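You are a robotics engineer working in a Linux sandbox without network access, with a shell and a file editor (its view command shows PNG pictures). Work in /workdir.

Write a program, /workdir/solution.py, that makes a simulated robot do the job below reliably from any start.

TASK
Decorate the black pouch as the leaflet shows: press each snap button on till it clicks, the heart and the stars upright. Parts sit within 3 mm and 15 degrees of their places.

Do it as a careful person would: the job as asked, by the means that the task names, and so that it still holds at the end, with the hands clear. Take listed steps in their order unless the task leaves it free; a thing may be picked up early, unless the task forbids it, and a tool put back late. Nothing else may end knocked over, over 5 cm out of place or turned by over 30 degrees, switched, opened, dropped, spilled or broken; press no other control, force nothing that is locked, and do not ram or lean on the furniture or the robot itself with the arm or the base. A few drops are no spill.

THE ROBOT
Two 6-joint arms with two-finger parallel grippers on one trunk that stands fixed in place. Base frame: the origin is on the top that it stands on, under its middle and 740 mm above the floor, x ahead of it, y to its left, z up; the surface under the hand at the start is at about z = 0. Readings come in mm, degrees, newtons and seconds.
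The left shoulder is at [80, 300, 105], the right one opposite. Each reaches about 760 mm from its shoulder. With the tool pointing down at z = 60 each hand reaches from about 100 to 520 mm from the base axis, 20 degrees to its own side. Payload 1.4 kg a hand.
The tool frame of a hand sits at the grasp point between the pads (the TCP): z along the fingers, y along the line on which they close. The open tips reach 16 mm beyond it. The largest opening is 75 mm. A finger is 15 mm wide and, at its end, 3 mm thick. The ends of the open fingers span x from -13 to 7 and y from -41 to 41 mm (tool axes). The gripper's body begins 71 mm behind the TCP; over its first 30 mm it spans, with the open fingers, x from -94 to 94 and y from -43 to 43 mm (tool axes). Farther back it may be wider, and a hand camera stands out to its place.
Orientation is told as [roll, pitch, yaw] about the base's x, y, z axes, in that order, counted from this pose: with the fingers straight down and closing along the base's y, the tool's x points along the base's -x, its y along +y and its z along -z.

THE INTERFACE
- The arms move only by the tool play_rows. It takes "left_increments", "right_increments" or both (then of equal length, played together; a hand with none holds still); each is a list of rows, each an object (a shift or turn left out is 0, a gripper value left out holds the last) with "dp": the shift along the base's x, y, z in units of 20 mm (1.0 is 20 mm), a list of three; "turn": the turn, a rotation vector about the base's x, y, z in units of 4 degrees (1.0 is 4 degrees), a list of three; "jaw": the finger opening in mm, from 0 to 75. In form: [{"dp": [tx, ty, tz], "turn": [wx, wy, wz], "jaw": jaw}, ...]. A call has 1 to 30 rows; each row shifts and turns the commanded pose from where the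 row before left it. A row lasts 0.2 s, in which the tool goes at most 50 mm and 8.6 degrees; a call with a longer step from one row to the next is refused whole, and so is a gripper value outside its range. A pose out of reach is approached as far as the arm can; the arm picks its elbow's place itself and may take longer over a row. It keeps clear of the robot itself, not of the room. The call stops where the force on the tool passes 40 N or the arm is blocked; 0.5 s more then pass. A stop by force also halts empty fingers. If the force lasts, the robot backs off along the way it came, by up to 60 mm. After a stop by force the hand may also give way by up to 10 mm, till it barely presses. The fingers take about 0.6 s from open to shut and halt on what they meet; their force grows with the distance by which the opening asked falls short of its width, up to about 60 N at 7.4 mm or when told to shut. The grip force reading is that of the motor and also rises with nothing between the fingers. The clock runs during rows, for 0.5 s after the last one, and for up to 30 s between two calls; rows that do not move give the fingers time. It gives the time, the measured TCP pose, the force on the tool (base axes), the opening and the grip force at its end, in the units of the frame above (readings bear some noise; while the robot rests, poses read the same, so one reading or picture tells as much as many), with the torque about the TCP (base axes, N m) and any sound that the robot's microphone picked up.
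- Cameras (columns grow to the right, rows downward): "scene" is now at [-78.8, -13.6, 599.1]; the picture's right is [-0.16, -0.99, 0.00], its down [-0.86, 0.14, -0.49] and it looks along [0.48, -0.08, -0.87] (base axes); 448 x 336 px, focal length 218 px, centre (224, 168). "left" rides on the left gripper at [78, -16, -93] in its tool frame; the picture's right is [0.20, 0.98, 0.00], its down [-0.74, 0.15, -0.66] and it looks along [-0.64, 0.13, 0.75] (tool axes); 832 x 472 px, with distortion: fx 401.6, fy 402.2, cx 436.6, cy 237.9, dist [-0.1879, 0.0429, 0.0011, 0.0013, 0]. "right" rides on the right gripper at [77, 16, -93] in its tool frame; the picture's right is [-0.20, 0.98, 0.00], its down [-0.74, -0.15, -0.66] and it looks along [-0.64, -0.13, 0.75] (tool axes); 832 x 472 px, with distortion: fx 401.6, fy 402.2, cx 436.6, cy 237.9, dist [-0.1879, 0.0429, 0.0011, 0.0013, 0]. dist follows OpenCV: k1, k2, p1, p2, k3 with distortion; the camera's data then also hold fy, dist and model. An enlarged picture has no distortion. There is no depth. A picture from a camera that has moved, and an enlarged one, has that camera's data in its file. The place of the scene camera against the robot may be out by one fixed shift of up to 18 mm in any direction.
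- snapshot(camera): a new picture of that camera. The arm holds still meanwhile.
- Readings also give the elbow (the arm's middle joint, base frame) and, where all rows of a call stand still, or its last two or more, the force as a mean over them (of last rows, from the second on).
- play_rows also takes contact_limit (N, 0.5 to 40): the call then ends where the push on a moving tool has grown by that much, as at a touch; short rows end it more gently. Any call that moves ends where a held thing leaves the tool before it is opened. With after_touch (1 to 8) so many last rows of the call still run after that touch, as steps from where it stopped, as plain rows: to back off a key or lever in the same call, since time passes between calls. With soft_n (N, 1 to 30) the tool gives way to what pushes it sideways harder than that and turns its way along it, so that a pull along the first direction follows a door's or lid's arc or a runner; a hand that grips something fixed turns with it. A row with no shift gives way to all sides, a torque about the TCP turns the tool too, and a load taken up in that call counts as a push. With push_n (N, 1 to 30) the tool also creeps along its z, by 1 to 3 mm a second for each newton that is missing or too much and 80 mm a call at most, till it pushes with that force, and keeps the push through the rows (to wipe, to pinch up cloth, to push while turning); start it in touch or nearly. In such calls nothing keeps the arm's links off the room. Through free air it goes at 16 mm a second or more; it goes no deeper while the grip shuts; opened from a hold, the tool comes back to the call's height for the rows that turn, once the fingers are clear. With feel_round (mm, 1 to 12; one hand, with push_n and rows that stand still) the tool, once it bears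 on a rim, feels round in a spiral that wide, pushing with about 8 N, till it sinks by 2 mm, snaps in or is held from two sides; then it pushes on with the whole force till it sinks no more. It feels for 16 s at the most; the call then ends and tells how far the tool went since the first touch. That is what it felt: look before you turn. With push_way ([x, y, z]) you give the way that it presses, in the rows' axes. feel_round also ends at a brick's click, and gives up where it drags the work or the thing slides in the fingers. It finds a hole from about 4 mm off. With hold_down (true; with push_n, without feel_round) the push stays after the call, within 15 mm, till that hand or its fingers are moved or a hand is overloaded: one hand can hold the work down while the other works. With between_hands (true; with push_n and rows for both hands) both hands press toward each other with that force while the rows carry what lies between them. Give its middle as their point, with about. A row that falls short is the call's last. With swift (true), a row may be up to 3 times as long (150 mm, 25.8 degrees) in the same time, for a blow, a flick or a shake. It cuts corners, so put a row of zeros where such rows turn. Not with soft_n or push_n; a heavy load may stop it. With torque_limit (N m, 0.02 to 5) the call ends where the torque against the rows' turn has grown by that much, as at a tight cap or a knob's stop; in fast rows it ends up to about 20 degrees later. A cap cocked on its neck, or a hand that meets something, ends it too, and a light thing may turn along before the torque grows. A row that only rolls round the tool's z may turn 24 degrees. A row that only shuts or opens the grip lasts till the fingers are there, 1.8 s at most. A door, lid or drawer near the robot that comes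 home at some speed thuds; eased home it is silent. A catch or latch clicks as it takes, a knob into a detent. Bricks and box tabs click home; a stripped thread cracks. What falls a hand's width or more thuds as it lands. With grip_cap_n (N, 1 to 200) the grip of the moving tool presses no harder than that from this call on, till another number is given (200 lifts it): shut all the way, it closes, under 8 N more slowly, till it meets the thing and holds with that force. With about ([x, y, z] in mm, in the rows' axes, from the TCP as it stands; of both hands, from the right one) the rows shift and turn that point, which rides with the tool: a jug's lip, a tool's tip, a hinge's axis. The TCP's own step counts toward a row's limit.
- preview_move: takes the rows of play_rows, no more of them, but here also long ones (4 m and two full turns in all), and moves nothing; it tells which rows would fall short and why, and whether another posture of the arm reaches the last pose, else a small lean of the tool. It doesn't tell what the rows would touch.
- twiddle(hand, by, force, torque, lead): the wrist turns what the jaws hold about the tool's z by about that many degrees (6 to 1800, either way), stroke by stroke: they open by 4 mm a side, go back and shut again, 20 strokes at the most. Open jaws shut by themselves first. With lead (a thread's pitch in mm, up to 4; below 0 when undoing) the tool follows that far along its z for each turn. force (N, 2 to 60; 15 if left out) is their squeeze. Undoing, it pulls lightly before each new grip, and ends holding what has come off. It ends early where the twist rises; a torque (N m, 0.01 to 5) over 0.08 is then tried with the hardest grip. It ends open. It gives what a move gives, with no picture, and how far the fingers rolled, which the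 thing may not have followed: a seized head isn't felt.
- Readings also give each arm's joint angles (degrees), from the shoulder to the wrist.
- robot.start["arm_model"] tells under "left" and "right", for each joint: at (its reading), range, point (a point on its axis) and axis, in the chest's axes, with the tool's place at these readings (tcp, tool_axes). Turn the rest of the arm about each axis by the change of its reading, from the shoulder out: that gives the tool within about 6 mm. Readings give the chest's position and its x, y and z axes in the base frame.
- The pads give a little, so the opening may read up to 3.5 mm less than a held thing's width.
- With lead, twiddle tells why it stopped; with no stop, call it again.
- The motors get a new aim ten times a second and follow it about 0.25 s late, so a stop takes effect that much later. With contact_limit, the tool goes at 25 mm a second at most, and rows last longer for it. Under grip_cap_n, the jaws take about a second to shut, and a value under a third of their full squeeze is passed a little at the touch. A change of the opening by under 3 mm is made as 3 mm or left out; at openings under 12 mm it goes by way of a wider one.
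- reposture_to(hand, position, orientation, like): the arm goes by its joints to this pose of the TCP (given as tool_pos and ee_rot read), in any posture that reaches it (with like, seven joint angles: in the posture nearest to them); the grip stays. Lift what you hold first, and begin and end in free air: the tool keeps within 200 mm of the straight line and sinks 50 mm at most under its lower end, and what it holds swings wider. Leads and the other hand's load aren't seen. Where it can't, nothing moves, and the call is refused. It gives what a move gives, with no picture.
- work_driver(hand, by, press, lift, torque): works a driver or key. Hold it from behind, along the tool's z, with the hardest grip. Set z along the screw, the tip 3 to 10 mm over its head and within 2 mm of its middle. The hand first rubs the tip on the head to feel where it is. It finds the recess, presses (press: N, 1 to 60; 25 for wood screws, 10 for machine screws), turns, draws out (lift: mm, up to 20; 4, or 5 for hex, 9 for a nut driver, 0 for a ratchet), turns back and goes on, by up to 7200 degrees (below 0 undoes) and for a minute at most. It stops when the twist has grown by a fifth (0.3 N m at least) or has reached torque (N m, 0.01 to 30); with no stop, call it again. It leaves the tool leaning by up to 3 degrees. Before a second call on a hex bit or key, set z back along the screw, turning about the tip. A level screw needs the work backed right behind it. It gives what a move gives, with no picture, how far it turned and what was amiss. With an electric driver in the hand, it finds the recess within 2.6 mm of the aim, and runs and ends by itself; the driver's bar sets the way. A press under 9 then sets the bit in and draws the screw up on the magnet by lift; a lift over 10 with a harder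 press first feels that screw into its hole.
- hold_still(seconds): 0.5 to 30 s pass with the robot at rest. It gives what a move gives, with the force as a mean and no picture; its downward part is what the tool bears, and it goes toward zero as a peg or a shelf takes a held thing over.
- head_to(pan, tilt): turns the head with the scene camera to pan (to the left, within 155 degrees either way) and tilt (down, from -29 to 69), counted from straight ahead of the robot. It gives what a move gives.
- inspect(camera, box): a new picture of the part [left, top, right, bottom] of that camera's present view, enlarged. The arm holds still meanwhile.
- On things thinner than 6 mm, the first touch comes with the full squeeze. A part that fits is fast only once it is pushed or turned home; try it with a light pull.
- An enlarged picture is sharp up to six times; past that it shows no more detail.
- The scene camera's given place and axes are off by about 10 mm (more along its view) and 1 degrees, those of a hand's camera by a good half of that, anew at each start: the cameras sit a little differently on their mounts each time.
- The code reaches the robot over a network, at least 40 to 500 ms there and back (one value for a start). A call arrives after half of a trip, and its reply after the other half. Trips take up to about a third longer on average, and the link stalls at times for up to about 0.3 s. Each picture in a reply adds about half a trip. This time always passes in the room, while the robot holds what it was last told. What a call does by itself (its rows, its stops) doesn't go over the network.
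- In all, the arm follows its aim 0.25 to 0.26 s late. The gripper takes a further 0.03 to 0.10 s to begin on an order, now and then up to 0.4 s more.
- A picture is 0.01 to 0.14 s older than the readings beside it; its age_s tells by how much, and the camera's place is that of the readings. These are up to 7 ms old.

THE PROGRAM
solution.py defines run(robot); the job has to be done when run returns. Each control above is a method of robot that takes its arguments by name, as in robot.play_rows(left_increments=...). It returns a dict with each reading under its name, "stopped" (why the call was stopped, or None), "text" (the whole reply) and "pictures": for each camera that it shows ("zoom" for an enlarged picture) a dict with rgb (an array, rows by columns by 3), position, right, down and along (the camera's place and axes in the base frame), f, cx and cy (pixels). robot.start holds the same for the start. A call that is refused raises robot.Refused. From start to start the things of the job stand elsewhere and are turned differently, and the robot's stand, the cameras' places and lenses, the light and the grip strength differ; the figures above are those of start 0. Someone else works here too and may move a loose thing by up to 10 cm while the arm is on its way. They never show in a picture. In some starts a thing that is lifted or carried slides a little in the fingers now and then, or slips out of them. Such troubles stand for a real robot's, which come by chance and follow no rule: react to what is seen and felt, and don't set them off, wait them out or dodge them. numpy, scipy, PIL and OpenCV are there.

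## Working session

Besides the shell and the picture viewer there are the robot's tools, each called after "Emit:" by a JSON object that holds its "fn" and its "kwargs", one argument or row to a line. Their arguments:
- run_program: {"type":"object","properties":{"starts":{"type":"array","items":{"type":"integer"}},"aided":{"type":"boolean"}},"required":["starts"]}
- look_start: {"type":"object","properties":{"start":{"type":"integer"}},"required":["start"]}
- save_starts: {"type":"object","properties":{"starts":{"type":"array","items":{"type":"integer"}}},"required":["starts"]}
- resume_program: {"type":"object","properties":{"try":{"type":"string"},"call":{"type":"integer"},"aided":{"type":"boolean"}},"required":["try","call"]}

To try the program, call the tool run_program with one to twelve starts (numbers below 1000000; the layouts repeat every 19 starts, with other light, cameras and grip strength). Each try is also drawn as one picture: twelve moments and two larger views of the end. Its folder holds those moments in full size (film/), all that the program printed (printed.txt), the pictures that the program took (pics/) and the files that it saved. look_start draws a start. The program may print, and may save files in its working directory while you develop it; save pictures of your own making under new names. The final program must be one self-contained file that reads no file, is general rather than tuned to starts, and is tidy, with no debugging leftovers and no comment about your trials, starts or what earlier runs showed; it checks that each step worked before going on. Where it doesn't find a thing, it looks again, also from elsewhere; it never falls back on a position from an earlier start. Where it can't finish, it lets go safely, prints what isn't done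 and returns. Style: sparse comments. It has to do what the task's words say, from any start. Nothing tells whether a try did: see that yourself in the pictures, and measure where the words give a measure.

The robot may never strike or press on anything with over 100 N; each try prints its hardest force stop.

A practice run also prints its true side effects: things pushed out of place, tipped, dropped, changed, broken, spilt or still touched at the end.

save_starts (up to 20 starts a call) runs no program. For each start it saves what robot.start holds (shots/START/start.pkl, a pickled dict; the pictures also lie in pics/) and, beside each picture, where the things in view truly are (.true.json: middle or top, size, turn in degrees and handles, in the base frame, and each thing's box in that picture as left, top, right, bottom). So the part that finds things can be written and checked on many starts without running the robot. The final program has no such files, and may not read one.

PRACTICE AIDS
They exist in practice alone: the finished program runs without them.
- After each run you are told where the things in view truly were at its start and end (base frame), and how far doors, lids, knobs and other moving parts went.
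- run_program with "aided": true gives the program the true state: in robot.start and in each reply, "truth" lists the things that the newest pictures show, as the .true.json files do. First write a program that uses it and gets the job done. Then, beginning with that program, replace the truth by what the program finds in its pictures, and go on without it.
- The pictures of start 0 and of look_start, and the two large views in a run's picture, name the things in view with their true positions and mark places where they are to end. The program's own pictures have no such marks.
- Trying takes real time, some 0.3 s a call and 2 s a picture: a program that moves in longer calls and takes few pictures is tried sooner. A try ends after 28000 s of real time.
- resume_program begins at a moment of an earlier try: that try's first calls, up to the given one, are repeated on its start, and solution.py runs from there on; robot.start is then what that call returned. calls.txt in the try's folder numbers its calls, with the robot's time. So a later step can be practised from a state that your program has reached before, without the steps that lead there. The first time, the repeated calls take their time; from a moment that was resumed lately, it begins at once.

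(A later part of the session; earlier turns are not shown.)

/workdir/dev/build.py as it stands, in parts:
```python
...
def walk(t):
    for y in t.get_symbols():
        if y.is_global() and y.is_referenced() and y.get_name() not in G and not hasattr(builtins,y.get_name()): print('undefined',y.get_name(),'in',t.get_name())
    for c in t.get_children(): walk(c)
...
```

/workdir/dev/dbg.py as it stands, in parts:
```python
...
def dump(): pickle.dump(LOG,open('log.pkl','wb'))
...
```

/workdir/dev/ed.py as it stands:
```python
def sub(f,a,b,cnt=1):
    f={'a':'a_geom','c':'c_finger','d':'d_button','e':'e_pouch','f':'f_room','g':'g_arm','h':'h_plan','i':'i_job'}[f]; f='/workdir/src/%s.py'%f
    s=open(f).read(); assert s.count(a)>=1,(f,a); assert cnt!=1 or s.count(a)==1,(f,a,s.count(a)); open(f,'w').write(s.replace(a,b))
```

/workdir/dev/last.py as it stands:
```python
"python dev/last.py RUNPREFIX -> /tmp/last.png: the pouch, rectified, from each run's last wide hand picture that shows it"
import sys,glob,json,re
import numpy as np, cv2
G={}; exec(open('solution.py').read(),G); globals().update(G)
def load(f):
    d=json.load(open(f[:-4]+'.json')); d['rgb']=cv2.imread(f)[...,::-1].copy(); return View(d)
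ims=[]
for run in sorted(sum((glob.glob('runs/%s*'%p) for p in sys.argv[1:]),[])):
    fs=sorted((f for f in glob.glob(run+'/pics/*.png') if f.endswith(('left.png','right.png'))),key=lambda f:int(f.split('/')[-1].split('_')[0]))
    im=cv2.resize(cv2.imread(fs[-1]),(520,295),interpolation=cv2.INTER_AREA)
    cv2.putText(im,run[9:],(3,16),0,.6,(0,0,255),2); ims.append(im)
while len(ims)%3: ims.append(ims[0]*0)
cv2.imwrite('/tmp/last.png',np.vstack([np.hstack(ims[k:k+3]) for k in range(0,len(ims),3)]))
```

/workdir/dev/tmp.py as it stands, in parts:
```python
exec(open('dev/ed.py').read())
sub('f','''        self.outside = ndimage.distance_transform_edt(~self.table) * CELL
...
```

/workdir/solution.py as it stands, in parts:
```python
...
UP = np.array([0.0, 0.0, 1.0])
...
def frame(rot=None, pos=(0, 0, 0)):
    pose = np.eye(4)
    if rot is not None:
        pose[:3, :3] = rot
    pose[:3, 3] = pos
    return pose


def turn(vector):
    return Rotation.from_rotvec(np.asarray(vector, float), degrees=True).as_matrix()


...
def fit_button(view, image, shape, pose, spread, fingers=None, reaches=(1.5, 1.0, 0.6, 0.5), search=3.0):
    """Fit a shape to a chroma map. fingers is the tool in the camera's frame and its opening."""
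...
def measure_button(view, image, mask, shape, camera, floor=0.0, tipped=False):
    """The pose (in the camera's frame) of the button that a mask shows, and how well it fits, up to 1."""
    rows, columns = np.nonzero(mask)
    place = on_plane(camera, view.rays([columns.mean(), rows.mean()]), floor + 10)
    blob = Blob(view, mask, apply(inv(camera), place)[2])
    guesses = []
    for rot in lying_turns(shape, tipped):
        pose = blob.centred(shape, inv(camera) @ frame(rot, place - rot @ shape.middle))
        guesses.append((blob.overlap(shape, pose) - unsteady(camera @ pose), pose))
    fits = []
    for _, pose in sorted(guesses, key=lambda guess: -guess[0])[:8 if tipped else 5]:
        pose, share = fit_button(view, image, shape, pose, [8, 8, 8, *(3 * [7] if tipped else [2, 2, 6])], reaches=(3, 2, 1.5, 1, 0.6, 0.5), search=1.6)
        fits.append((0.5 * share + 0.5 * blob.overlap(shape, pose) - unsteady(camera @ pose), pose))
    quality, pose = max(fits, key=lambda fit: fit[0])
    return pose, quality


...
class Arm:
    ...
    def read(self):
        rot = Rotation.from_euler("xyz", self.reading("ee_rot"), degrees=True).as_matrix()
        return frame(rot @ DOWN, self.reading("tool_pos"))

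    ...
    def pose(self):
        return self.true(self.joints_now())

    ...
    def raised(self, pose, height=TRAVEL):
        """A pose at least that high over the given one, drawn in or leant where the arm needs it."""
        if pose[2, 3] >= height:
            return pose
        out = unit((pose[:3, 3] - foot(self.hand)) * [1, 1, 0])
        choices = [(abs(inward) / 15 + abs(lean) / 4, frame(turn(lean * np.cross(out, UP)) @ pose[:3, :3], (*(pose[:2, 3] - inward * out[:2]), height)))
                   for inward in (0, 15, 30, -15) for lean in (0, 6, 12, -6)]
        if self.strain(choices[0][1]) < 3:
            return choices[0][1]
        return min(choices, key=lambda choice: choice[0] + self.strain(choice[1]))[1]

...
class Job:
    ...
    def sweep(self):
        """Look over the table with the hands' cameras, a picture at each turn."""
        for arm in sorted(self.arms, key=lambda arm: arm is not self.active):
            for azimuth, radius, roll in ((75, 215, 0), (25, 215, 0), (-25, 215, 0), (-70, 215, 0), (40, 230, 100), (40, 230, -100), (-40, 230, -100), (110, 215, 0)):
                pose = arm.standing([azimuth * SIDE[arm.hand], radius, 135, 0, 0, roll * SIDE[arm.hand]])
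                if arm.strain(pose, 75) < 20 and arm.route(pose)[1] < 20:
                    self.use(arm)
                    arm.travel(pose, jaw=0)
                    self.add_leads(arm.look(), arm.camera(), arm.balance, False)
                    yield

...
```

Emit:
{"fn": "run_program", "kwargs": {
  "starts": [148,149,150,151,152,153,154,155,156,157,158,159]
}}

```text
start 148: the program ran to its end; ended at 648 s after 420 calls; force stops 0; side effects: none; picture: runs/054_start148/film.png
truly, at the start (base frame, mm): leather pouch middle [305.0, 60.0, 7.0], turned -90.0 degrees; star snap button middle [130.0, 240.0, 6.0], turned -80.0 degrees; round snap button middle [414.0, 299.0, 8.0], turned 101.0 degrees; round snap button middle [426.0, 384.0, 8.0], turned -101.0 degrees; round snap button middle [404.0, 182.0, 8.0], turned 82.0 degrees; round snap button middle [425.0, -125.0, 8.0], turned 162.0 degrees; heart snap button middle [164.0, -235.0, 7.0], turned -99.0 degrees; star snap button middle [191.0, 154.0, 6.0], turned 6.0 degrees; round snap button middle [78.0, -102.0, 8.0], turned 108.0 degrees; spare snap button middle [318.0, 324.0, 17.0], turned -90.0 degrees; button board middle [295.0, 280.0, 6.0], turned -90.0 degrees; spare snap button middle [318.0, -160.0, 17.0], turned -90.0 degrees; button board middle [295.0, -160.0, 6.0], turned -90.0 degrees; leaflet middle [566.0, 106.0, 133.0], turned -93.0 degrees; suede tassel middle [649.0, -270.0, 305.0], turned -96.0 degrees; suede tassel middle [649.0, -360.0, 305.0], turned -91.0 degrees
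truly, at the end (base frame, mm): leather pouch middle [307.0, 62.0, 7.0], turned -90.0 degrees; star snap button middle [272.0, 33.0, 21.0], turned -163.0 degrees; round snap button middle [293.0, 138.0, 23.0], turned 10.0 degrees; round snap button middle [292.0, -13.0, 23.0], turned -138.0 degrees; round snap button middle [343.0, 95.0, 23.0], turned 151.0 degrees; round snap button middle [323.0, 122.0, 23.0], turned -165.0 degrees; round snap button middle [322.0, 2.0, 23.0], turned 118.0 degrees; heart snap button middle [309.0, 62.0, 22.0], turned -92.0 degrees; star snap button middle [273.0, 92.0, 21.0], turned -17.0 degrees; round snap button middle [350.0, 62.0, 23.0], turned 69.0 degrees; button board middle [295.0, 280.0, 6.0], turned -90.0 degrees
All ten buttons snapped in.

start 149: the program ran to its end; ended at 584 s after 378 calls; force stops 0; side effects: none; picture: runs/054_start149/film.png
truly, at the start (base frame, mm): leather pouch middle [305.0, -140.0, 7.0], turned -90.0 degrees; star snap button middle [162.0, -214.0, 6.0], turned 59.0 degrees; round snap button middle [76.0, 121.0, 8.0], turned -160.0 degrees; round snap button middle [377.0, 117.0, 8.0], turned 12.0 degrees; round snap button middle [427.0, -129.0, 8.0], turned 23.0 degrees; round snap button middle [383.0, -480.0, 8.0], turned 76.0 degrees; round snap button middle [367.0, -348.0, 8.0], turned 134.0 degrees; spare snap button middle [318.0, -360.0, 17.0], turned -90.0 degrees; button board middle [295.0, -360.0, 6.0], turned -90.0 degrees; leaflet middle [570.0, -159.0, 133.0], turned -87.0 degrees; button board middle [295.0, 80.0, 6.0], turned -90.0 degrees; suede tassel middle [649.0, -470.0, 305.0], turned -96.0 degrees; suede tassel middle [649.0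, -560.0, 305.0], turned -91.0 degrees; pompom keyring middle [649.0, 560.0, 309.0], turned -84.0 degrees
truly, at the end (base frame, mm): leather pouch middle [306.0, -138.0, 7.0], turned -91.0 degrees; round snap button middle [342.0, -171.0, 23.0], turned 90.0 degrees; round snap button middle [291.0, -213.0, 23.0], turned -7.0 degrees; round snap button middle [321.0, -198.0, 23.0], turned 129.0 degrees; star snap button middle [272.0, -165.0, 21.0], turned -92.0 degrees; button board middle [295.0, -360.0, 6.0], turned -90.0 degrees
All ten buttons snapped in.

start 150: the program ran to its end; ended at 624 s after 403 calls; force stops 0; side effects: none; picture: runs/054_start150/film.png
truly, at the start (base frame, mm): leather pouch middle [315.0, -95.0, 7.0], turned -45.0 degrees; round snap button middle [86.0, -82.0, 8.0], turned 136.0 degrees; star snap button middle [247.0, 193.0, 6.0], turned -81.0 degrees; round snap button middle [253.0, 52.0, 8.0], turned 67.0 degrees; round snap button middle [101.0, 162.0, 8.0], turned -99.0 degrees; round snap button middle [410.0, -38.0, 8.0], turned -108.0 degrees; round snap button middle [297.0, -289.0, 8.0], turned 73.0 degrees; round snap button middle [448.0, -89.0, 8.0], turned 19.0 degrees; heart snap button middle [419.0, -343.0, 7.0], turned -4.0 degrees; star snap button middle [467.0, -146.0, 6.0], turned -156.0 degrees; round snap button middle [559.0, -224.0, 8.0], turned -28.0 degrees; button board middle [463.0, -258.0, 6.0], turned -45.0 degrees; spare snap button middle [479.0, -242.0, 17.0], turned -45.0 degrees; spare snap button middle [137.0, 100.0, 17.0], turned -45.0 degrees; button board middle [152.0, 53.0, 6.0], turned -45.0 degrees; leaflet middle [532.0, 57.0, 133.0], turned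 -38.0 degrees
truly, at the end (base frame, mm): leather pouch middle [315.0, -96.0, 7.0], turned -45.0 degrees; round snap button middle [364.0, -94.0, 23.0], turned -107.0 degrees; star snap button middle [272.0, -102.0, 21.0], turned -117.0 degrees; round snap button middle [251.0, -54.0, 23.0], turned 38.0 degrees; round snap button middle [359.0, -160.0, 23.0], turned -164.0 degrees; round snap button middle [317.0, -48.0, 23.0], turned -28.0 degrees; round snap button middle [283.0, -43.0, 23.0], turned 135.0 degrees; round snap button middle [369.0, -127.0, 23.0], turned 99.0 degrees; heart snap button middle [317.0, -95.0, 22.0], turned -45.0 degrees; star snap button middle [312.0, -141.0, 21.0], turned -116.0 degrees; round snap button middle [346.0, -65.0, 23.0], turned -4.0 degrees; spare snap button middle [137.0, 100.0, 17.0], turned -45.0 degrees; button board middle [152.0, 53.0, 6.0], turned -45.0 degrees
All ten buttons snapped in.

start 151: the program ran to its end; ended at 576 s after 384 calls; force stops 0; side effects: none; picture: runs/054_start151/film.png
truly, at the start (base frame, mm): leather pouch middle [262.0, -156.0, 7.0], turned -77.0 degrees; round snap button middle [157.0, 42.0, 8.0], turned 95.0 degrees; star snap button middle [59.0, 64.0, 6.0], turned -80.0 degrees; round snap button middle [152.0, 0.0, 8.0], turned -95.0 degrees; round snap button middle [155.0, 101.0, 8.0], turned -164.0 degrees; round snap button middle [420.0, -49.0, 8.0], turned 61.0 degrees; round snap button middle [379.0, -186.0, 8.0], turned -121.0 degrees; round snap button middle [409.0, -303.0, 8.0], turned 161.0 degrees; star snap button middle [393.0, -450.0, 6.0], turned -33.0 degrees; spare snap button middle [318.0, -360.0, 17.0], turned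 -90.0 degrees; button board middle [295.0, -360.0, 6.0], turned -90.0 degrees; spare snap button middle [318.0, 124.0, 17.0], turned -90.0 degrees; button board middle [295.0, 80.0, 6.0], turned -90.0 degrees; leaflet middle [568.0, -52.0, 133.0], turned -86.0 degrees; suede tassel middle [649.0, -560.0, 305.0], turned -91.0 degrees
truly, at the end (base frame, mm): leather pouch middle [262.0, -157.0, 7.0], turned -78.0 degrees; round snap button middle [304.0, -182.0, 23.0], turned 89.0 degrees; star snap button middle [235.0, -192.0, 21.0], turned -79.0 degrees; round snap button middle [232.0, -87.0, 23.0], turned -137.0 degrees; round snap button middle [263.0, -234.0, 23.0], turned 174.0 degrees; round snap button middle [290.0, -118.0, 23.0], turned -86.0 degrees; round snap button middle [265.0, -96.0, 23.0], turned -19.0 degrees; round snap button middle [289.0, -212.0, 23.0], turned -115.0 degrees; heart snap button middle [264.0, -157.0, 22.0], turned -78.0 degrees; star snap button middle [221.0, -137.0, 21.0], turned 66.0 degrees; round snap button middle [304.0, -148.0, 23.0], turned -94.0 degrees; button board middle [295.0, -360.0, 6.0], turned -90.0 degrees
All ten buttons snapped in.

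start 152: the program ran to its end; ended at 545 s after 371 calls; force stops 0; side effects: none; picture: runs/054_start152/film.png
truly, at the start (base frame, mm): leather pouch middle [305.0, -140.0, 7.0], turned -90.0 degrees; round snap button middle [158.0, -61.0, 8.0], turned -96.0 degrees; star snap button middle [426.0, -17.0, 6.0], turned -126.0 degrees; round snap button middle [216.0, 59.0, 8.0], turned 95.0 degrees; round snap button middle [361.0, 221.0, 8.0], turned -23.0 degrees; round snap button middle [132.0, 99.0, 8.0], turned -82.0 degrees; round snap button middle [391.0, -320.0, 8.0], turned -21.0 degrees; round snap button middle [301.0, -464.0, 8.0], turned 30.0 degrees; heart snap button middle [422.0, -219.0, 7.0], turned 46.0 degrees; star snap button middle [434.0, -395.0, 6.0], turned 123.0 degrees; spare snap button middle [318.0, -360.0, 17.0], turned -90.0 degrees; button board middle [295.0, -360.0, 6.0], turned -90.0 degrees; spare snap button middle [318.0, 124.0, 17.0], turned -90.0 degrees; leaflet middle [584.0, -135.0, 133.0], turned -91.0 degrees; button board middle [295.0, 80.0, 6.0], turned -90.0 degrees; suede tassel middle [649.0, -560.0, 305.0], turned -91.0 degrees
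truly, at the end (base frame, mm): leather pouch middle [307.0, -140.0, 7.0], turned -90.0 degrees; round snap button middle [342.0, -173.0, 23.0], turned -133.0 degrees; star snap button middle [272.0, -113.0, 21.0], turned -165.0 degrees; round snap button middle [292.0, -215.0, 23.0], turned -149.0 degrees; round snap button middle [322.0, -200.0, 23.0], turned 103.0 degrees; heart snap button middle [308.0, -140.0, 22.0], turned -91.0 degrees; star snap button middle [272.0, -169.0, 21.0], turned -162.0 degrees; button board middle [295.0, -360.0, 6.0], turned -90.0 degrees; spare snap button middle [318.0, -360.0, 17.0], turned -90.0 degrees
All ten buttons snapped in.

start 153: the program ran to its end; ended at 693 s after 434 calls; force stops 0; side effects: none; picture: runs/054_start153/film.png
truly, at the start (base frame, mm): leather pouch middle [338.0, 126.0, 7.0], turned -178.0 degrees; round snap button middle [167.0, 286.0, 8.0], turned 18.0 degrees; star snap button middle [464.0, 343.0, 6.0], turned 117.0 degrees; round snap button middle [261.0, 10.0, 8.0], turned 23.0 degrees; round snap button middle [177.0, -27.0, 8.0], turned -173.0 degrees; round snap button middle [178.0, -242.0, 8.0], turned 53.0 degrees; round snap button middle [416.0, -251.0, 8.0], turned -63.0 degrees; heart snap button middle [186.0, -121.0, 7.0], turned -93.0 degrees; star snap button middle [410.0, -92.0, 6.0], turned 109.0 degrees; round snap button middle [317.0, -20.0, 8.0], turned 10.0 degrees; spare snap button middle [318.0, 324.0, 17.0], turned -90.0 degrees; button board middle [295.0, 280.0, 6.0], turned -90.0 degrees; spare snap button middle [318.0, -160.0, 17.0], turned -90.0 degrees; button board middle [295.0, -160.0, 6.0], turned -90.0 degrees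; suede tassel middle [649.0, -270.0, 305.0], turned -96.0 degrees; leaflet middle [586.0, -1.0, 133.0], turned -88.0 degrees
truly, at the end (base frame, mm): leather pouch middle [339.0, 127.0, 7.0], turned -178.0 degrees; round snap button middle [307.0, 91.0, 23.0], turned -105.0 degrees; star snap button middle [365.0, 164.0, 21.0], turned 38.0 degrees; round snap button middle [413.0, 144.0, 23.0], turned 7.0 degrees; round snap button middle [263.0, 140.0, 23.0], turned -65.0 degrees; round snap button middle [373.0, 93.0, 23.0], turned -152.0 degrees; round snap button middle [399.0, 114.0, 23.0], turned 39.0 degrees; round snap button middle [279.0, 110.0, 23.0], turned 12.0 degrees; heart snap button middle [339.0, 125.0, 22.0], turned -177.0 degrees; star snap button middle [309.0, 160.0, 21.0], turned -178.0 degrees; round snap button middle [340.0, 84.0, 23.0], turned -39.0 degrees; scrap tray middle [215.0, -665.0, 11.0], turned -90.0 degrees; button board middle [295.0, 280.0, 6.0], turned -90.0 degrees; spare snap button middle [318.0, 324.0, 17.0], turned -90.0 degrees
Setback: the star button has slipped.
All ten buttons snapped in.

start 154: the program ran to its end; ended at 563 s after 389 calls; force stops 0; side effects: none; picture: runs/054_start154/film.png
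truly, at the start (base frame, mm): leather pouch middle [255.0, 210.0, 7.0], turned -90.0 degrees; round snap button middle [119.0, 223.0, 8.0], turned -94.0 degrees; star snap button middle [105.0, 458.0, 6.0], turned 108.0 degrees; round snap button middle [360.0, 456.0, 8.0], turned -10.0 degrees; round snap button middle [337.0, 362.0, 8.0], turned 116.0 degrees; round snap button middle [350.0, -108.0, 8.0], turned -175.0 degrees; round snap button middle [337.0, -4.0, 8.0], turned 17.0 degrees; heart snap button middle [154.0, 15.0, 7.0], turned 6.0 degrees; star snap button middle [143.0, -77.0, 6.0], turned -124.0 degrees; round snap button middle [115.0, 145.0, 8.0], turned 79.0 degrees; leaflet middle [520.0, 243.0, 133.0], turned -89.0 degrees; button board middle [245.0, 430.0, 6.0], turned -90.0 degrees; suede tassel middle [599.0, -300.0, 305.0], turned -86.0 degrees; suede tassel middle [599.0, -210.0, 305.0], turned -91.0 degrees; suede tassel middle [599.0, -120.0, 305.0], turned -96.0 degrees; spare snap button middle [268.0, -10.0, 17.0], turned -90.0 degrees
truly, at the end (base frame, mm): leather pouch middle [258.0, 211.0, 7.0], turned -90.0 degrees; round snap button middle [293.0, 177.0, 23.0], turned -150.0 degrees; star snap button middle [224.0, 183.0, 21.0], turned -91.0 degrees; round snap button middle [244.0, 286.0, 23.0], turned -64.0 degrees; round snap button middle [242.0, 136.0, 23.0], turned 61.0 degrees; round snap button middle [294.0, 243.0, 23.0], turned -96.0 degrees; round snap button middle [274.0, 270.0, 23.0], turned -122.0 degrees; round snap button middle [273.0, 151.0, 23.0], turned 106.0 degrees; heart snap button middle [260.0, 211.0, 22.0], turned -91.0 degrees; star snap button middle [224.0, 240.0, 21.0], turned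 -17.0 degrees; round snap button middle [301.0, 210.0, 23.0], turned 97.0 degrees; scrap tray middle [165.0, -515.0, 11.0], turned -90.0 degrees; button board middle [245.0, 430.0, 6.0], turned -90.0 degrees; spare snap button middle [268.0, 474.0, 17.0], turned -90.0 degrees
All ten buttons snapped in.

start 155: the program ran to its end; ended at 749 s after 445 calls; force stops 0; side effects: none; picture: runs/054_start155/film.png
truly, at the start (base frame, mm): leather pouch middle [275.0, 86.0, 7.0], turned 92.0 degrees; round snap button middle [426.0, 319.0, 8.0], turned 16.0 degrees; round snap button middle [395.0, -123.0, 8.0], turned 180.0 degrees; heart snap button middle [409.0, -229.0, 7.0], turned -153.0 degrees; round snap button middle [414.0, 16.0, 8.0], turned -162.0 degrees; spare snap button middle [318.0, 324.0, 17.0], turned -90.0 degrees; button board middle [295.0, 280.0, 6.0], turned -90.0 degrees; button board middle [295.0, -160.0, 6.0], turned -90.0 degrees; suede tassel middle [649.0, -270.0, 305.0], turned -96.0 degrees; suede tassel middle [649.0, -360.0, 305.0], turned -91.0 degrees; leaflet middle [569.0, 15.0, 133.0], turned -97.0 degrees; scrap tray middle [215.0, -665.0, 11.0], turned -90.0 degrees
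truly, at the end (base frame, mm): leather pouch middle [275.0, 86.0, 7.0], turned 92.0 degrees; round snap button middle [238.0, 117.0, 23.0], turned 1.0 degrees; star snap button middle [309.0, 59.0, 21.0], turned 91.0 degrees; round snap button middle [292.0, 11.0, 23.0], turned -179.0 degrees; round snap button middle [287.0, 161.0, 23.0], turned 177.0 degrees; round snap button middle [240.0, 51.0, 23.0], turned -36.0 degrees; round snap button middle [262.0, 25.0, 23.0], turned 122.0 degrees; round snap button middle [257.0, 145.0, 23.0], turned 72.0 degrees; heart snap button middle [273.0, 86.0, 22.0], turned 87.0 degrees; star snap button middle [310.0, 116.0, 21.0], turned -52.0 degrees; round snap button middle [232.0, 84.0, 23.0], turned -106.0 degrees; button board middle [295.0, 280.0, 6.0], turned -90.0 degrees; spare snap button middle [318.0, 324.0, 17.0], turned -90.0 degrees
All ten buttons snapped in.

start 156: the program ran to its end; ended at 692 s after 427 calls; force stops 0; side effects: none; picture: runs/054_start156/film.png
truly, at the start (base frame, mm): leather pouch middle [305.0, 160.0, 7.0], turned -90.0 degrees; star snap button middle [423.0, 239.0, 6.0], turned 178.0 degrees; round snap button middle [392.0, 400.0, 8.0], turned 75.0 degrees; round snap button middle [414.0, 295.0, 8.0], turned 15.0 degrees; heart snap button middle [417.0, 0.0, 7.0], turned -157.0 degrees; star snap button middle [105.0, 103.0, 6.0], turned 44.0 degrees; button board middle [295.0, 380.0, 6.0], turned -90.0 degrees; spare snap button middle [318.0, 424.0, 17.0], turned -90.0 degrees; leaflet middle [566.0, 135.0, 133.0], turned -94.0 degrees; button board middle [295.0, -60.0, 6.0], turned -90.0 degrees; suede tassel middle [649.0, -260.0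, 305.0], turned -91.0 degrees; suede tassel middle [649.0, -350.0, 305.0], turned -86.0 degrees; suede tassel middle [649.0, -170.0, 305.0], turned -96.0 degrees; scrap tray middle [215.0, -565.0, 11.0], turned -90.0 degrees
truly, at the end (base frame, mm): leather pouch middle [307.0, 160.0, 7.0], turned -90.0 degrees; star snap button middle [271.0, 132.0, 21.0], turned 54.0 degrees; round snap button middle [292.0, 235.0, 23.0], turned -97.0 degrees; round snap button middle [292.0, 84.0, 23.0], turned 59.0 degrees; round snap button middle [342.0, 193.0, 23.0], turned -92.0 degrees; round snap button middle [322.0, 220.0, 23.0], turned -30.0 degrees; round snap button middle [322.0, 100.0, 23.0], turned 119.0 degrees; heart snap button middle [309.0, 160.0, 22.0], turned -90.0 degrees; star snap button middle [271.0, 188.0, 21.0], turned 56.0 degrees; round snap button middle [350.0, 160.0, 23.0], turned 65.0 degrees; button board middle [295.0, 380.0, 6.0], turned -90.0 degrees
All ten buttons snapped in.

start 157: the program ran to its end; ended at 648 s after 374 calls; force stops 0; side effects: none; picture: runs/054_start157/film.png
truly, at the start (base frame, mm): leather pouch middle [305.0, -40.0, 7.0], turned -90.0 degrees; round snap button middle [180.0, 17.0, 8.0], turned 18.0 degrees; round snap button middle [411.0, -58.0, 8.0], turned 132.0 degrees; round snap button middle [210.0, 279.0, 8.0], turned 152.0 degrees; round snap button middle [81.0, 111.0, 8.0], turned 132.0 degrees; round snap button middle [416.0, -150.0, 8.0], turned 22.0 degrees; round snap button middle [209.0, -152.0, 8.0], turned 116.0 degrees; heart snap button middle [423.0, -228.0, 7.0], turned 61.0 degrees; star snap button middle [83.0, -134.0, 6.0], turned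 127.0 degrees; round snap button middle [161.0, -33.0, 8.0], turned -36.0 degrees; button board middle [295.0, -260.0, 6.0], turned -90.0 degrees; button board middle [295.0, 180.0, 6.0], turned -90.0 degrees; leaflet middle [567.0, -14.0, 133.0], turned -90.0 degrees; suede tassel middle [649.0, -550.0, 305.0], turned -86.0 degrees
truly, at the end (base frame, mm): leather pouch middle [305.0, -41.0, 7.0], turned -90.0 degrees; round snap button middle [341.0, -74.0, 23.0], turned -18.0 degrees; star snap button middle [271.0, -12.0, 21.0], turned -19.0 degrees; round snap button middle [291.0, 34.0, 23.0], turned 43.0 degrees; round snap button middle [291.0, -116.0, 23.0], turned -47.0 degrees; round snap button middle [341.0, -8.0, 23.0], turned 168.0 degrees; round snap button middle [321.0, 19.0, 23.0], turned -66.0 degrees; round snap button middle [321.0, -101.0, 23.0], turned 99.0 degrees; heart snap button middle [307.0, -41.0, 22.0], turned -89.0 degrees; star snap button middle [271.0, -70.0, 21.0], turned -162.0 degrees; round snap button middle [348.0, -41.0, 23.0], turned -89.0 degrees; button board middle [295.0, -260.0, 6.0], turned -90.0 degrees; spare snap button middle [318.0, -260.0, 17.0], turned -90.0 degrees
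All ten buttons snapped in.

start 158: the program ran to its end; ended at 591 s after 380 calls; force stops 0; side effects: none; picture: runs/054_start158/film.png
truly, at the start (base frame, mm): leather pouch middle [346.0, 88.0, 7.0], turned -95.0 degrees; round snap button middle [149.0, 209.0, 8.0], turned -162.0 degrees; star snap button middle [387.0, 399.0, 6.0], turned 74.0 degrees; round snap button middle [401.0, 307.0, 8.0], turned 105.0 degrees; round snap button middle [170.0, -71.0, 8.0], turned -4.0 degrees; round snap button middle [122.0, -18.0, 8.0], turned 62.0 degrees; heart snap button middle [463.0, -141.0, 7.0], turned 111.0 degrees; star snap button middle [201.0, 183.0, 6.0], turned 153.0 degrees; round snap button middle [216.0, -116.0, 8.0], turned -45.0 degrees; spare snap button middle [318.0, 374.0, 17.0], turned -90.0 degrees; button board middle [295.0, 330.0, 6.0], turned -90.0 degrees; leaflet middle [557.0, 131.0, 133.0], turned -95.0 degrees; spare snap button middle [318.0, -110.0, 17.0], turned -90.0 degrees; button board middle [295.0, -110.0, 6.0], turned -90.0 degrees; suede tassel middle [649.0, -310.0, 305.0], turned -91.0 degrees; suede tassel middle [649.0, -220.0, 305.0], turned -96.0 degrees
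truly, at the end (base frame, mm): leather pouch middle [349.0, 88.0, 7.0], turned -95.0 degrees; round snap button middle [381.0, 52.0, 23.0], turned 83.0 degrees; star snap button middle [310.0, 64.0, 21.0], turned 48.0 degrees; round snap button middle [341.0, 164.0, 23.0], turned -74.0 degrees; round snap button middle [327.0, 14.0, 23.0], turned -149.0 degrees; round snap button middle [387.0, 118.0, 23.0], turned -61.0 degrees; round snap button middle [369.0, 146.0, 23.0], turned 48.0 degrees; round snap button middle [358.0, 27.0, 23.0], turned 148.0 degrees; heart snap button middle [350.0, 88.0, 22.0], turned -95.0 degrees; star snap button middle [317.0, 118.0, 21.0], turned -167.0 degrees; round snap button middle [391.0, 84.0, 23.0], turned -49.0 degrees; button board middle [295.0, 330.0, 6.0], turned -90.0 degrees; spare snap button middle [318.0, 374.0, 17.0], turned -90.0 degrees
All ten buttons snapped in.

start 159: the program ran to its end; ended at 687 s after 474 calls; force stops 0; side effects: none; picture: runs/054_start159/film.png
truly, at the start (base frame, mm): leather pouch middle [305.0, 160.0, 7.0], turned -90.0 degrees; round snap button middle [376.0, 304.0, 8.0], turned 40.0 degrees; round snap button middle [407.0, 109.0, 8.0], turned 107.0 degrees; round snap button middle [444.0, 242.0, 8.0], turned -115.0 degrees; round snap button middle [407.0, -103.0, 8.0], turned 111.0 degrees; heart snap button middle [473.0, -142.0, 7.0], turned 113.0 degrees; star snap button middle [182.0, 109.0, 6.0], turned -131.0 degrees; round snap button middle [375.0, -190.0, 8.0], turned 114.0 degrees; button board middle [287.0, 381.0, 6.0], turned -86.0 degrees; spare snap button middle [306.0, 426.0, 17.0], turned -86.0 degrees; leaflet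 middle [587.0, 115.0, 133.0], turned -90.0 degrees; spare snap button middle [318.0, -60.0, 17.0], turned -90.0 degrees; button board middle [295.0, -60.0, 6.0], turned -90.0 degrees; suede tassel middle [649.0, -260.0, 305.0], turned -91.0 degrees; suede tassel middle [649.0, -170.0, 305.0], turned -96.0 degrees; scrap tray middle [215.0, -565.0, 11.0], turned -90.0 degrees
truly, at the end (base frame, mm): leather pouch middle [305.0, 160.0, 7.0], turned -90.0 degrees; star snap button middle [270.0, 133.0, 21.0], turned -18.0 degrees; round snap button middle [291.0, 235.0, 23.0], turned -121.0 degrees; round snap button middle [290.0, 85.0, 23.0], turned -66.0 degrees; round snap button middle [341.0, 193.0, 23.0], turned 141.0 degrees; round snap button middle [321.0, 220.0, 23.0], turned -6.0 degrees; round snap button middle [320.0, 100.0, 23.0], turned -177.0 degrees; heart snap button middle [307.0, 160.0, 22.0], turned -91.0 degrees; star snap button middle [272.0, 188.0, 21.0], turned -91.0 degrees; round snap button middle [348.0, 160.0, 23.0], turned -159.0 degrees; button board middle [287.0, 381.0, 6.0], turned -86.0 degrees; spare snap button middle [306.0, 426.0, 17.0], turned -86.0 degrees
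Setback: the star button doesn't lie as it did.
All ten buttons snapped in.
```

```bash
cd /workdir && cat > dev/ends.py <<'E'
"python dev/ends.py PREFIX... -> /tmp/ends.png: the pouch in each try's last film picture"
import sys,glob,cv2,numpy as np
for run in sorted(sum((glob.glob('runs/%s*'%p) for p in sys.argv[1:]),[]))[:1]: print(sorted(glob.glob(run+'/film/*')))
E
python dev/ends.py 054; python dev/last.py 054; cat runs/05[234]_start*/printed.txt | sort | uniq -c; cmp solution.py dev/final_v13.py && echo same
```

```text
['runs/054_start148/film/00_0s.png', 'runs/054_start148/film/01_13s.png', 'runs/054_start148/film/02_57s.png', 'runs/054_start148/film/03_82s.png', 'runs/054_start148/film/04_106s.png', 'runs/054_start148/film/05_153s.png', 'runs/054_start148/film/06_196s.png', 'runs/054_start148/film/07_277s.png', 'runs/054_start148/film/08_347s.png', 'runs/054_start148/film/09_435s.png', 'runs/054_start148/film/10_600s.png', 'runs/054_start148/film/11_648s.png']
     36 All ten buttons snapped in.
      1 Setback: the left arm fell short of a pose.
      1 Setback: the left hand has met something.
      4 Setback: the right arm fell short of a pose.
      1 Setback: the star button doesn't lie as it did.
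      1 Setback: the star button has slipped.
same
```

View /tmp/last.png

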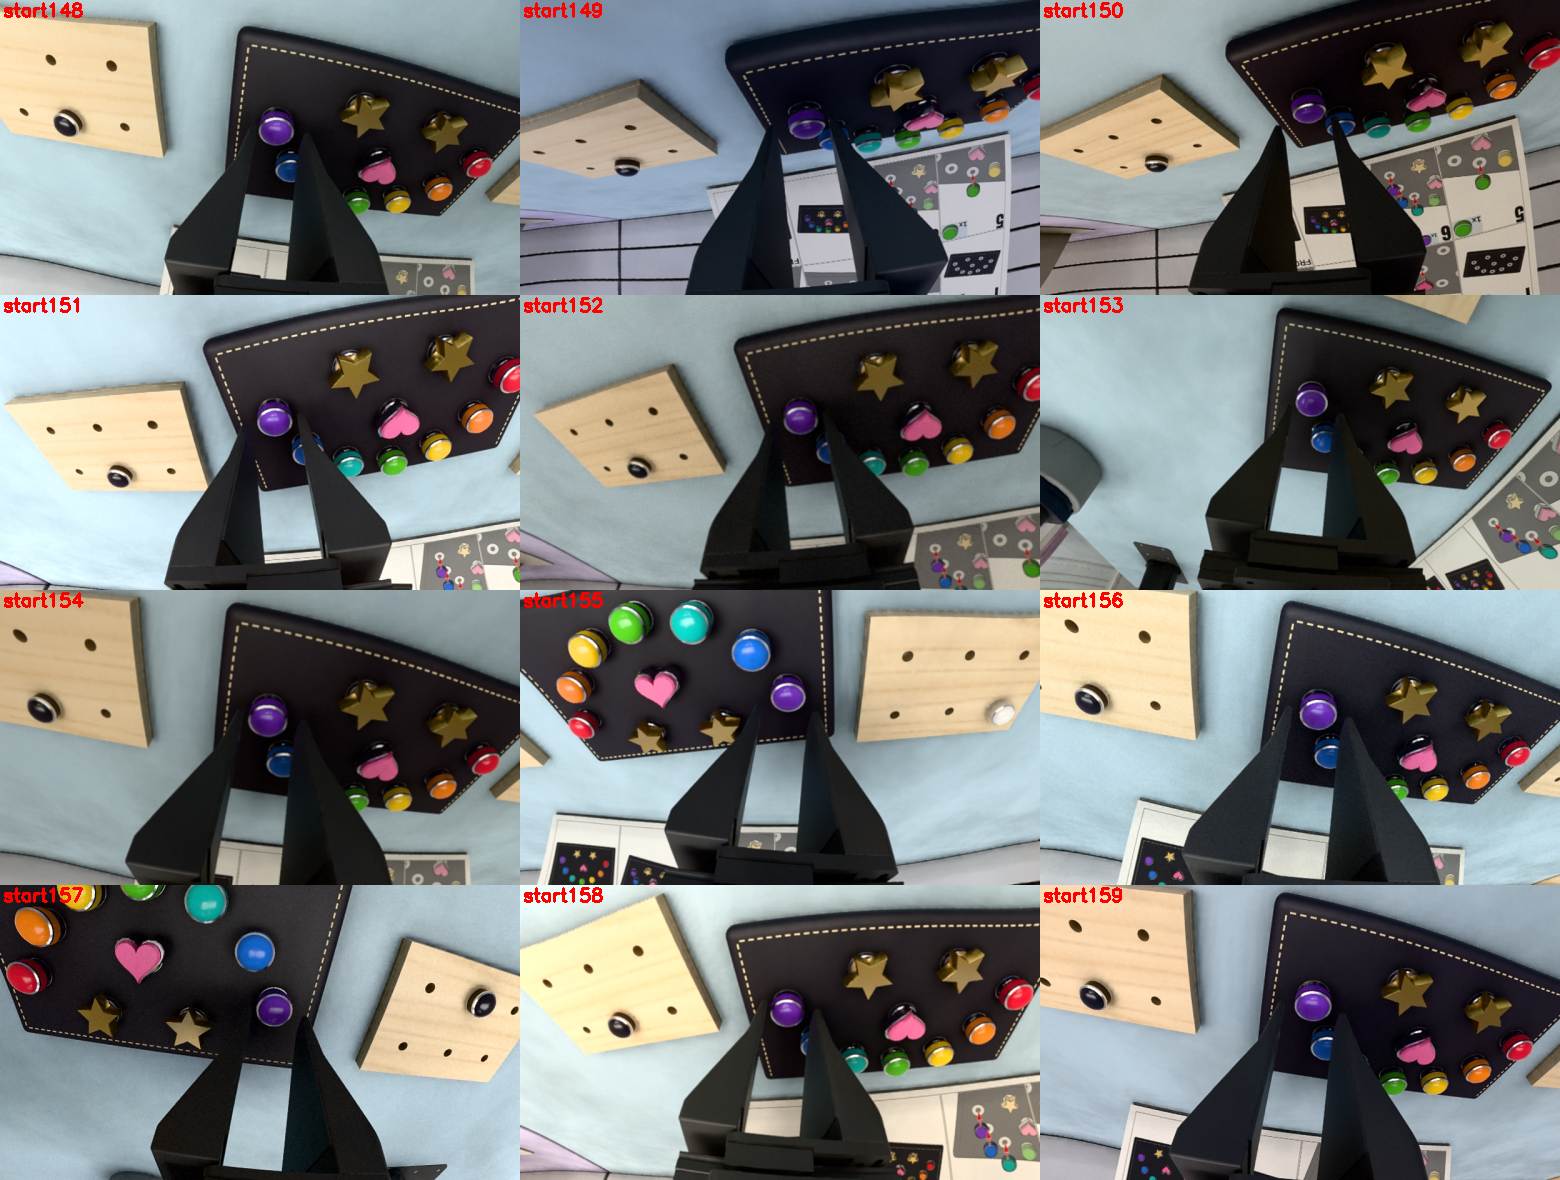

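```bash
cd /workdir && cat > dev/ends.py <<'E'
"python dev/ends.py PREFIX... -> /tmp/ends.png: the pouch in each try's last film picture"
import sys,glob,cv2,numpy as np
ims=[]
for run in sorted(sum((glob.glob('runs/%s*'%p) for p in sys.argv[1:]),[])):
    im=cv2.imread(sorted(glob.glob(run+'/film/*'))[-1]); H,W=im.shape[:2]; k=W/448
    hsv=cv2.cvtColor(im,cv2.COLOR_BGR2HSV).astype(np.float32)
    n=int(31*k)|1
    dark=cv2.blur((hsv[...,2]<70).astype(np.float32),(n,n)); col=cv2.blur(((hsv[...,1]>120)&(hsv[...,2]>90)).astype(np.float32),(n,n))
    s=dark*np.minimum(col,.08); s[:int(.33*H)]=0; s[int(.62*H):]=0; s[:,:int(.25*W)]=0; s[:,int(.78*W):]=0
    y,x=np.unravel_index(s.argmax(),s.shape); a,b=int(42*k),int(32*k)
    c=cv2.resize(im[y-b:y+b,x-a:x+a],(262,200),interpolation=cv2.INTER_CUBIC)
    cv2.putText(c,run[-3:],(3,16),0,.6,(0,0,255),2); ims.append(c)
while len(ims)%6: ims.append(ims[0]*0)
cv2.imwrite('/tmp/ends.png',np.vstack([np.hstack(ims[k:k+6]) for k in range(0,len(ims),6)])); print(W,H)
E
python dev/ends.py 052 053 054
```

```text
640 400
```

View /tmp/ends.png

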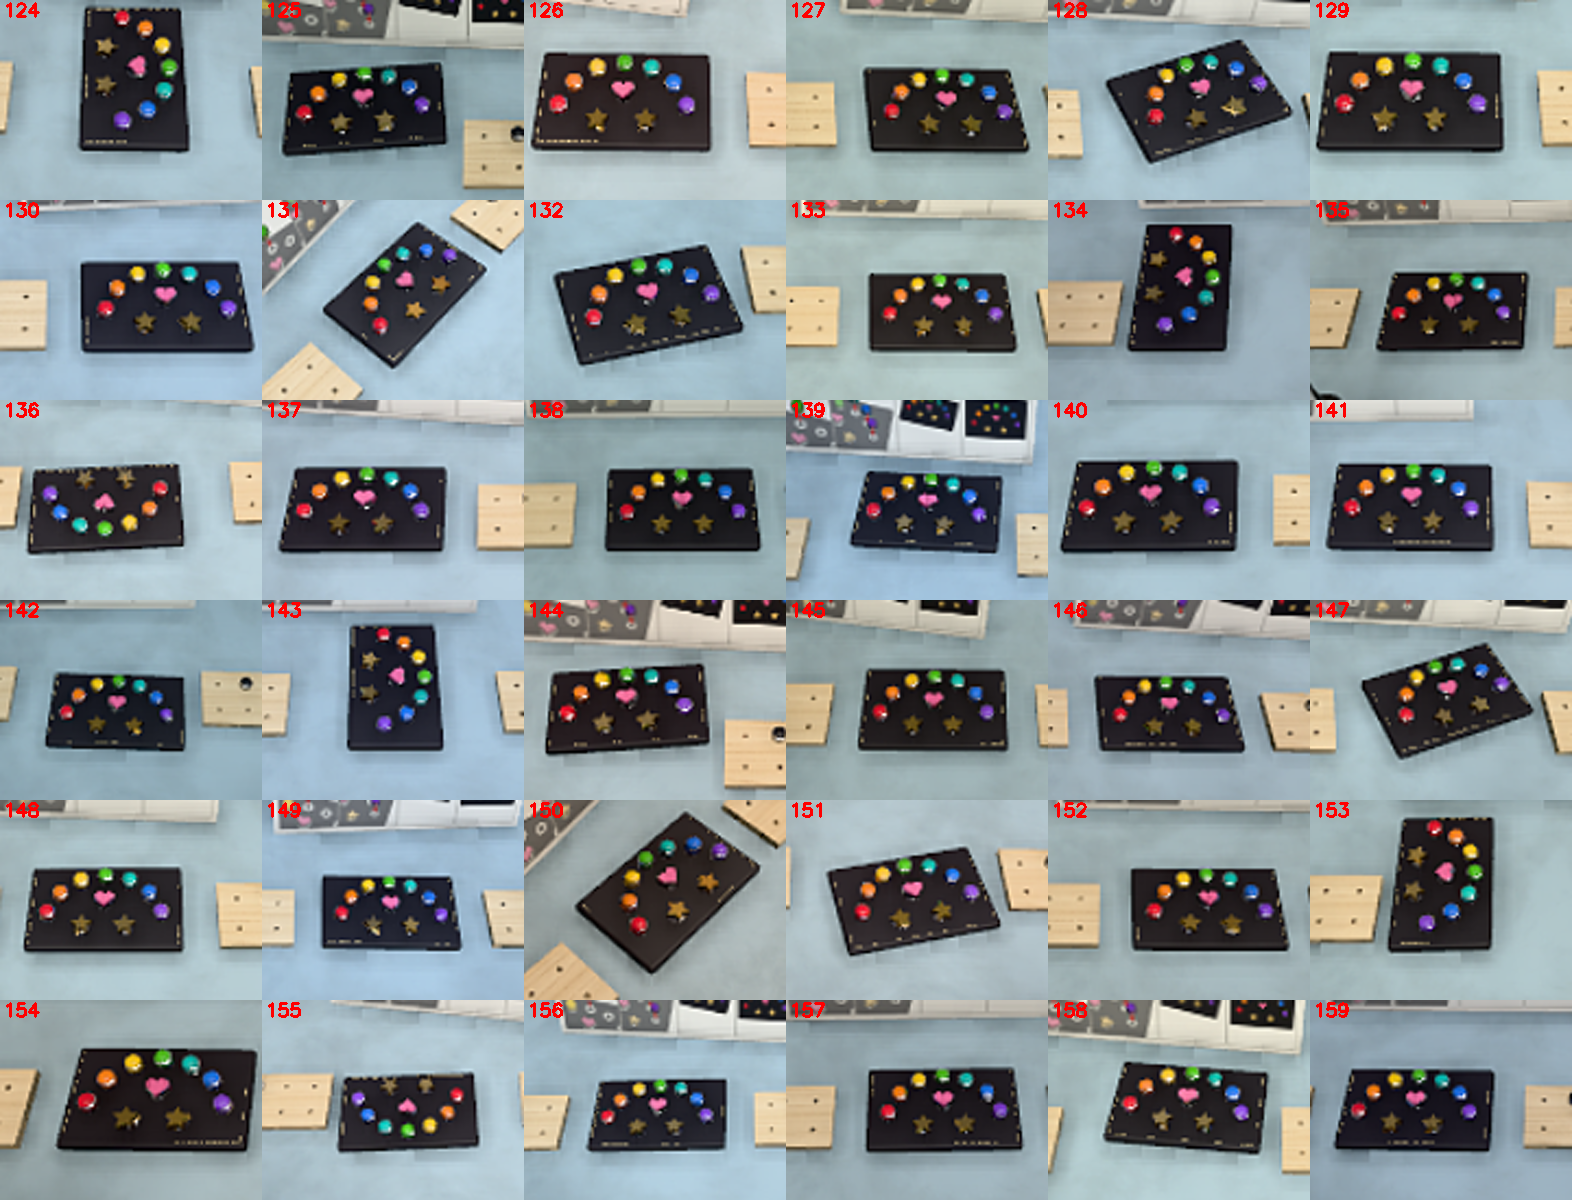

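```bash
cd /workdir && cmp solution.py runs/054_start159/solution.py && cmp solution.py runs/052_start124/solution.py && echo "same file as tested"; grep -n "#" solution.py | grep -v -- "----" | cut -c1-140; grep -nE "note\(|open\(|pickle|truth|import " solution.py; for d in runs/0*_start5; do echo "$d $(wc -l < $d/solution.py) lines: $(tail -1 $d/printed.txt | cut -c1-80)"; done | head -14; grep -L "All ten" runs/04[12]_start*/printed.txt
```

```text
same file as tested
430:                # Gold seen at a grazing angle mirrors the dark.
677:    # Face down, a button shows its metal back, and a round one a crescent of its colour.
815:            # A blurred picture makes the bright rims wider, by x[6].
1077:        # A stud snaps as it goes home, and pops if it comes out again.
1392:        # On its edge, the heart stands only on both lobes, and only if it needn't rock far.
1446:            # On a flat button, slanting fingers reach lowest with one corner of their ends.
1479:        # Far out the arm is so soft that a push shoves the stud sideways.
1504:EDGE_LOSS = 0.006  # coloured edges show a little inside their place, so a button seems this much too far
1733:            # The heart's flat face looks alike lying and standing, but only one of them rests on the floor.
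1774:                # Seen edge on, a button's size tells little of its distance.
1945:            # Glare and dark reflections make a button seem smaller or larger, and so farther or nearer.
2170:                    # The stud rests on the socket's top, which tells how far from the camera it truly is.
2:from collections import namedtuple
3:from contextlib import suppress
4:from functools import cache
5:from itertools import product
7:import cv2
8:import numpy as np
9:from scipy import ndimage
10:from scipy.optimize import least_squares
11:from scipy.spatial.transform import Rotation
runs/003_start5 25 lines: KeyError: 'box'
runs/004_start5 30 lines: KeyError: 'time'
runs/005_start5 30 lines: {'position': array([ 323. , -281.6,  218. ]), 'right': array([ 0.2032,  0.9791, 
runs/006_start5 40 lines: ax2 -3 t 44.6 cmd [318. -42.  68.] pos [316.9, -40.9, 67.7] rot [0.0, 0.4, 30.0]
runs/007_start5 47 lines: pose t 19.9 cmd [260. -60.  70.] pos [260.4, -61.4, 69.5] rot [0.2, 0.1, 90.0] F
runs/008_start5 54 lines: 
runs/009_start5 58 lines: 
runs/011_start5 886 lines: seated 0.0 [-0. -0. -3.  0.  0.  0.]
runs/012_start5 909 lines: TypeError: 'NoneType' object is not subscriptable
runs/013_start5 282 lines: up 64.4 [322.0, -105.1, 61.0] [-1.4, 8.4, 37.8] F [-0.4, -0.3, -0.8] None 30.5 [
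runs/014_start5 282 lines: 
runs/016_start5 843 lines: [ 0.9  -0.9  -1.29  1.66 -1.2   1.5 ] [ 0.23  0.7  10.99]
runs/020_start5 1738 lines: ["left hand would fall short: row 22, 23, 24, 25, 26, 27, 28, 29 (row 22: the ar
runs/046_start5 2292 lines: seated [] drops 1
runs/042_start112/printed.txt
runs/042_start114/printed.txt
```

```bash
cd /workdir && cat > dev/lint.py <<'E'
import ast,re
s=open('solution.py').read(); T=ast.parse(s)
for n in T.body:
    if isinstance(n,(ast.Import,ast.ImportFrom)):
        for a in n.names:
            name=a.asname or a.name
            if len(re.findall(r'\b%s\b'%name,s))<2: print('unused import',name)
for f in ast.walk(T):
    if isinstance(f,ast.FunctionDef):
        st={n.id for n in ast.walk(f) if isinstance(n,ast.Name) and isinstance(n.ctx,ast.Store)}|{a.arg for a in f.args.args}
        ld={n.id for n in ast.walk(f) if isinstance(n,ast.Name) and isinstance(n.ctx,ast.Load)}
        for v in st-ld-{'_','self'}: print('unused local',v,'in',f.name,f.lineno)
st={n.attr for n in ast.walk(T) if isinstance(n,ast.Attribute) and isinstance(n.ctx,ast.Store)}
ld={n.attr for n in ast.walk(T) if isinstance(n,ast.Attribute) and isinstance(n.ctx,ast.Load)}
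print('attrs never read',st-ld)
L=s.splitlines()
for k,l in enumerate(L):
    if len(l)>150: print('long',k+1,len(l))
    if l.startswith('# ----') and (L[k-1] or L[k-2] or not L[k-3]): print('spacing',k+1)
E
python dev/lint.py; grep -n "least_squares" solution.py
```

```text
unused import least_squares
attrs never read set()
long 613 152
spacing 688
long 1192 152
long 1814 166
10:from scipy.optimize import least_squares
```

```bash
cd /workdir && python - <<'E'
exec(open('dev/ed.py').read())
sub('a',"from scipy.optimize import least_squares\n","")
sub('d',"""        pose, share = fit_button(view, image, shape, pose, [8, 8, 8, *(3 * [7] if tipped else [2, 2, 6])], reaches=(3, 2, 1.5, 1, 0.6, 0.5), search=1.6)
""","""        pose, share = fit_button(view, image, shape, pose, [8, 8, 8, *(3 * [7] if tipped else [2, 2, 6])],
                                 reaches=(3, 2, 1.5, 1, 0.6, 0.5), search=1.6)
""")
sub('g',"""        choices = [(abs(inward) / 15 + abs(lean) / 4, frame(turn(lean * np.cross(out, UP)) @ pose[:3, :3], (*(pose[:2, 3] - inward * out[:2]), height)))
""","""        choices = [(abs(inward) / 15 + abs(lean) / 4,
                    frame(turn(lean * np.cross(out, UP)) @ pose[:3, :3], (*(pose[:2, 3] - inward * out[:2]), height)))
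""")
sub('i',"""(-70, 215, 0), (40, 230, 100), (40, 230, -100)""","""(-70, 215, 0),
                                          (40, 230, 100), (40, 230, -100)""")
s=open('src/e_pouch.py').read(); open('src/e_pouch.py','w').write('\n'+s)
E
python dev/build.py; python dev/lint.py; python - <<'E'
import ast
a=open('/workdir/dev/final_v13.py').read().replace("from scipy.optimize import least_squares\n","")
print('same logic:',ast.dump(ast.parse(a))==ast.dump(ast.parse(open('/workdir/solution.py').read())))
E
cp solution.py dev/final_v14.py
```

```text
undefined place in top
undefined rolls in top
2291 lines
attrs never read set()
same logic: True
```

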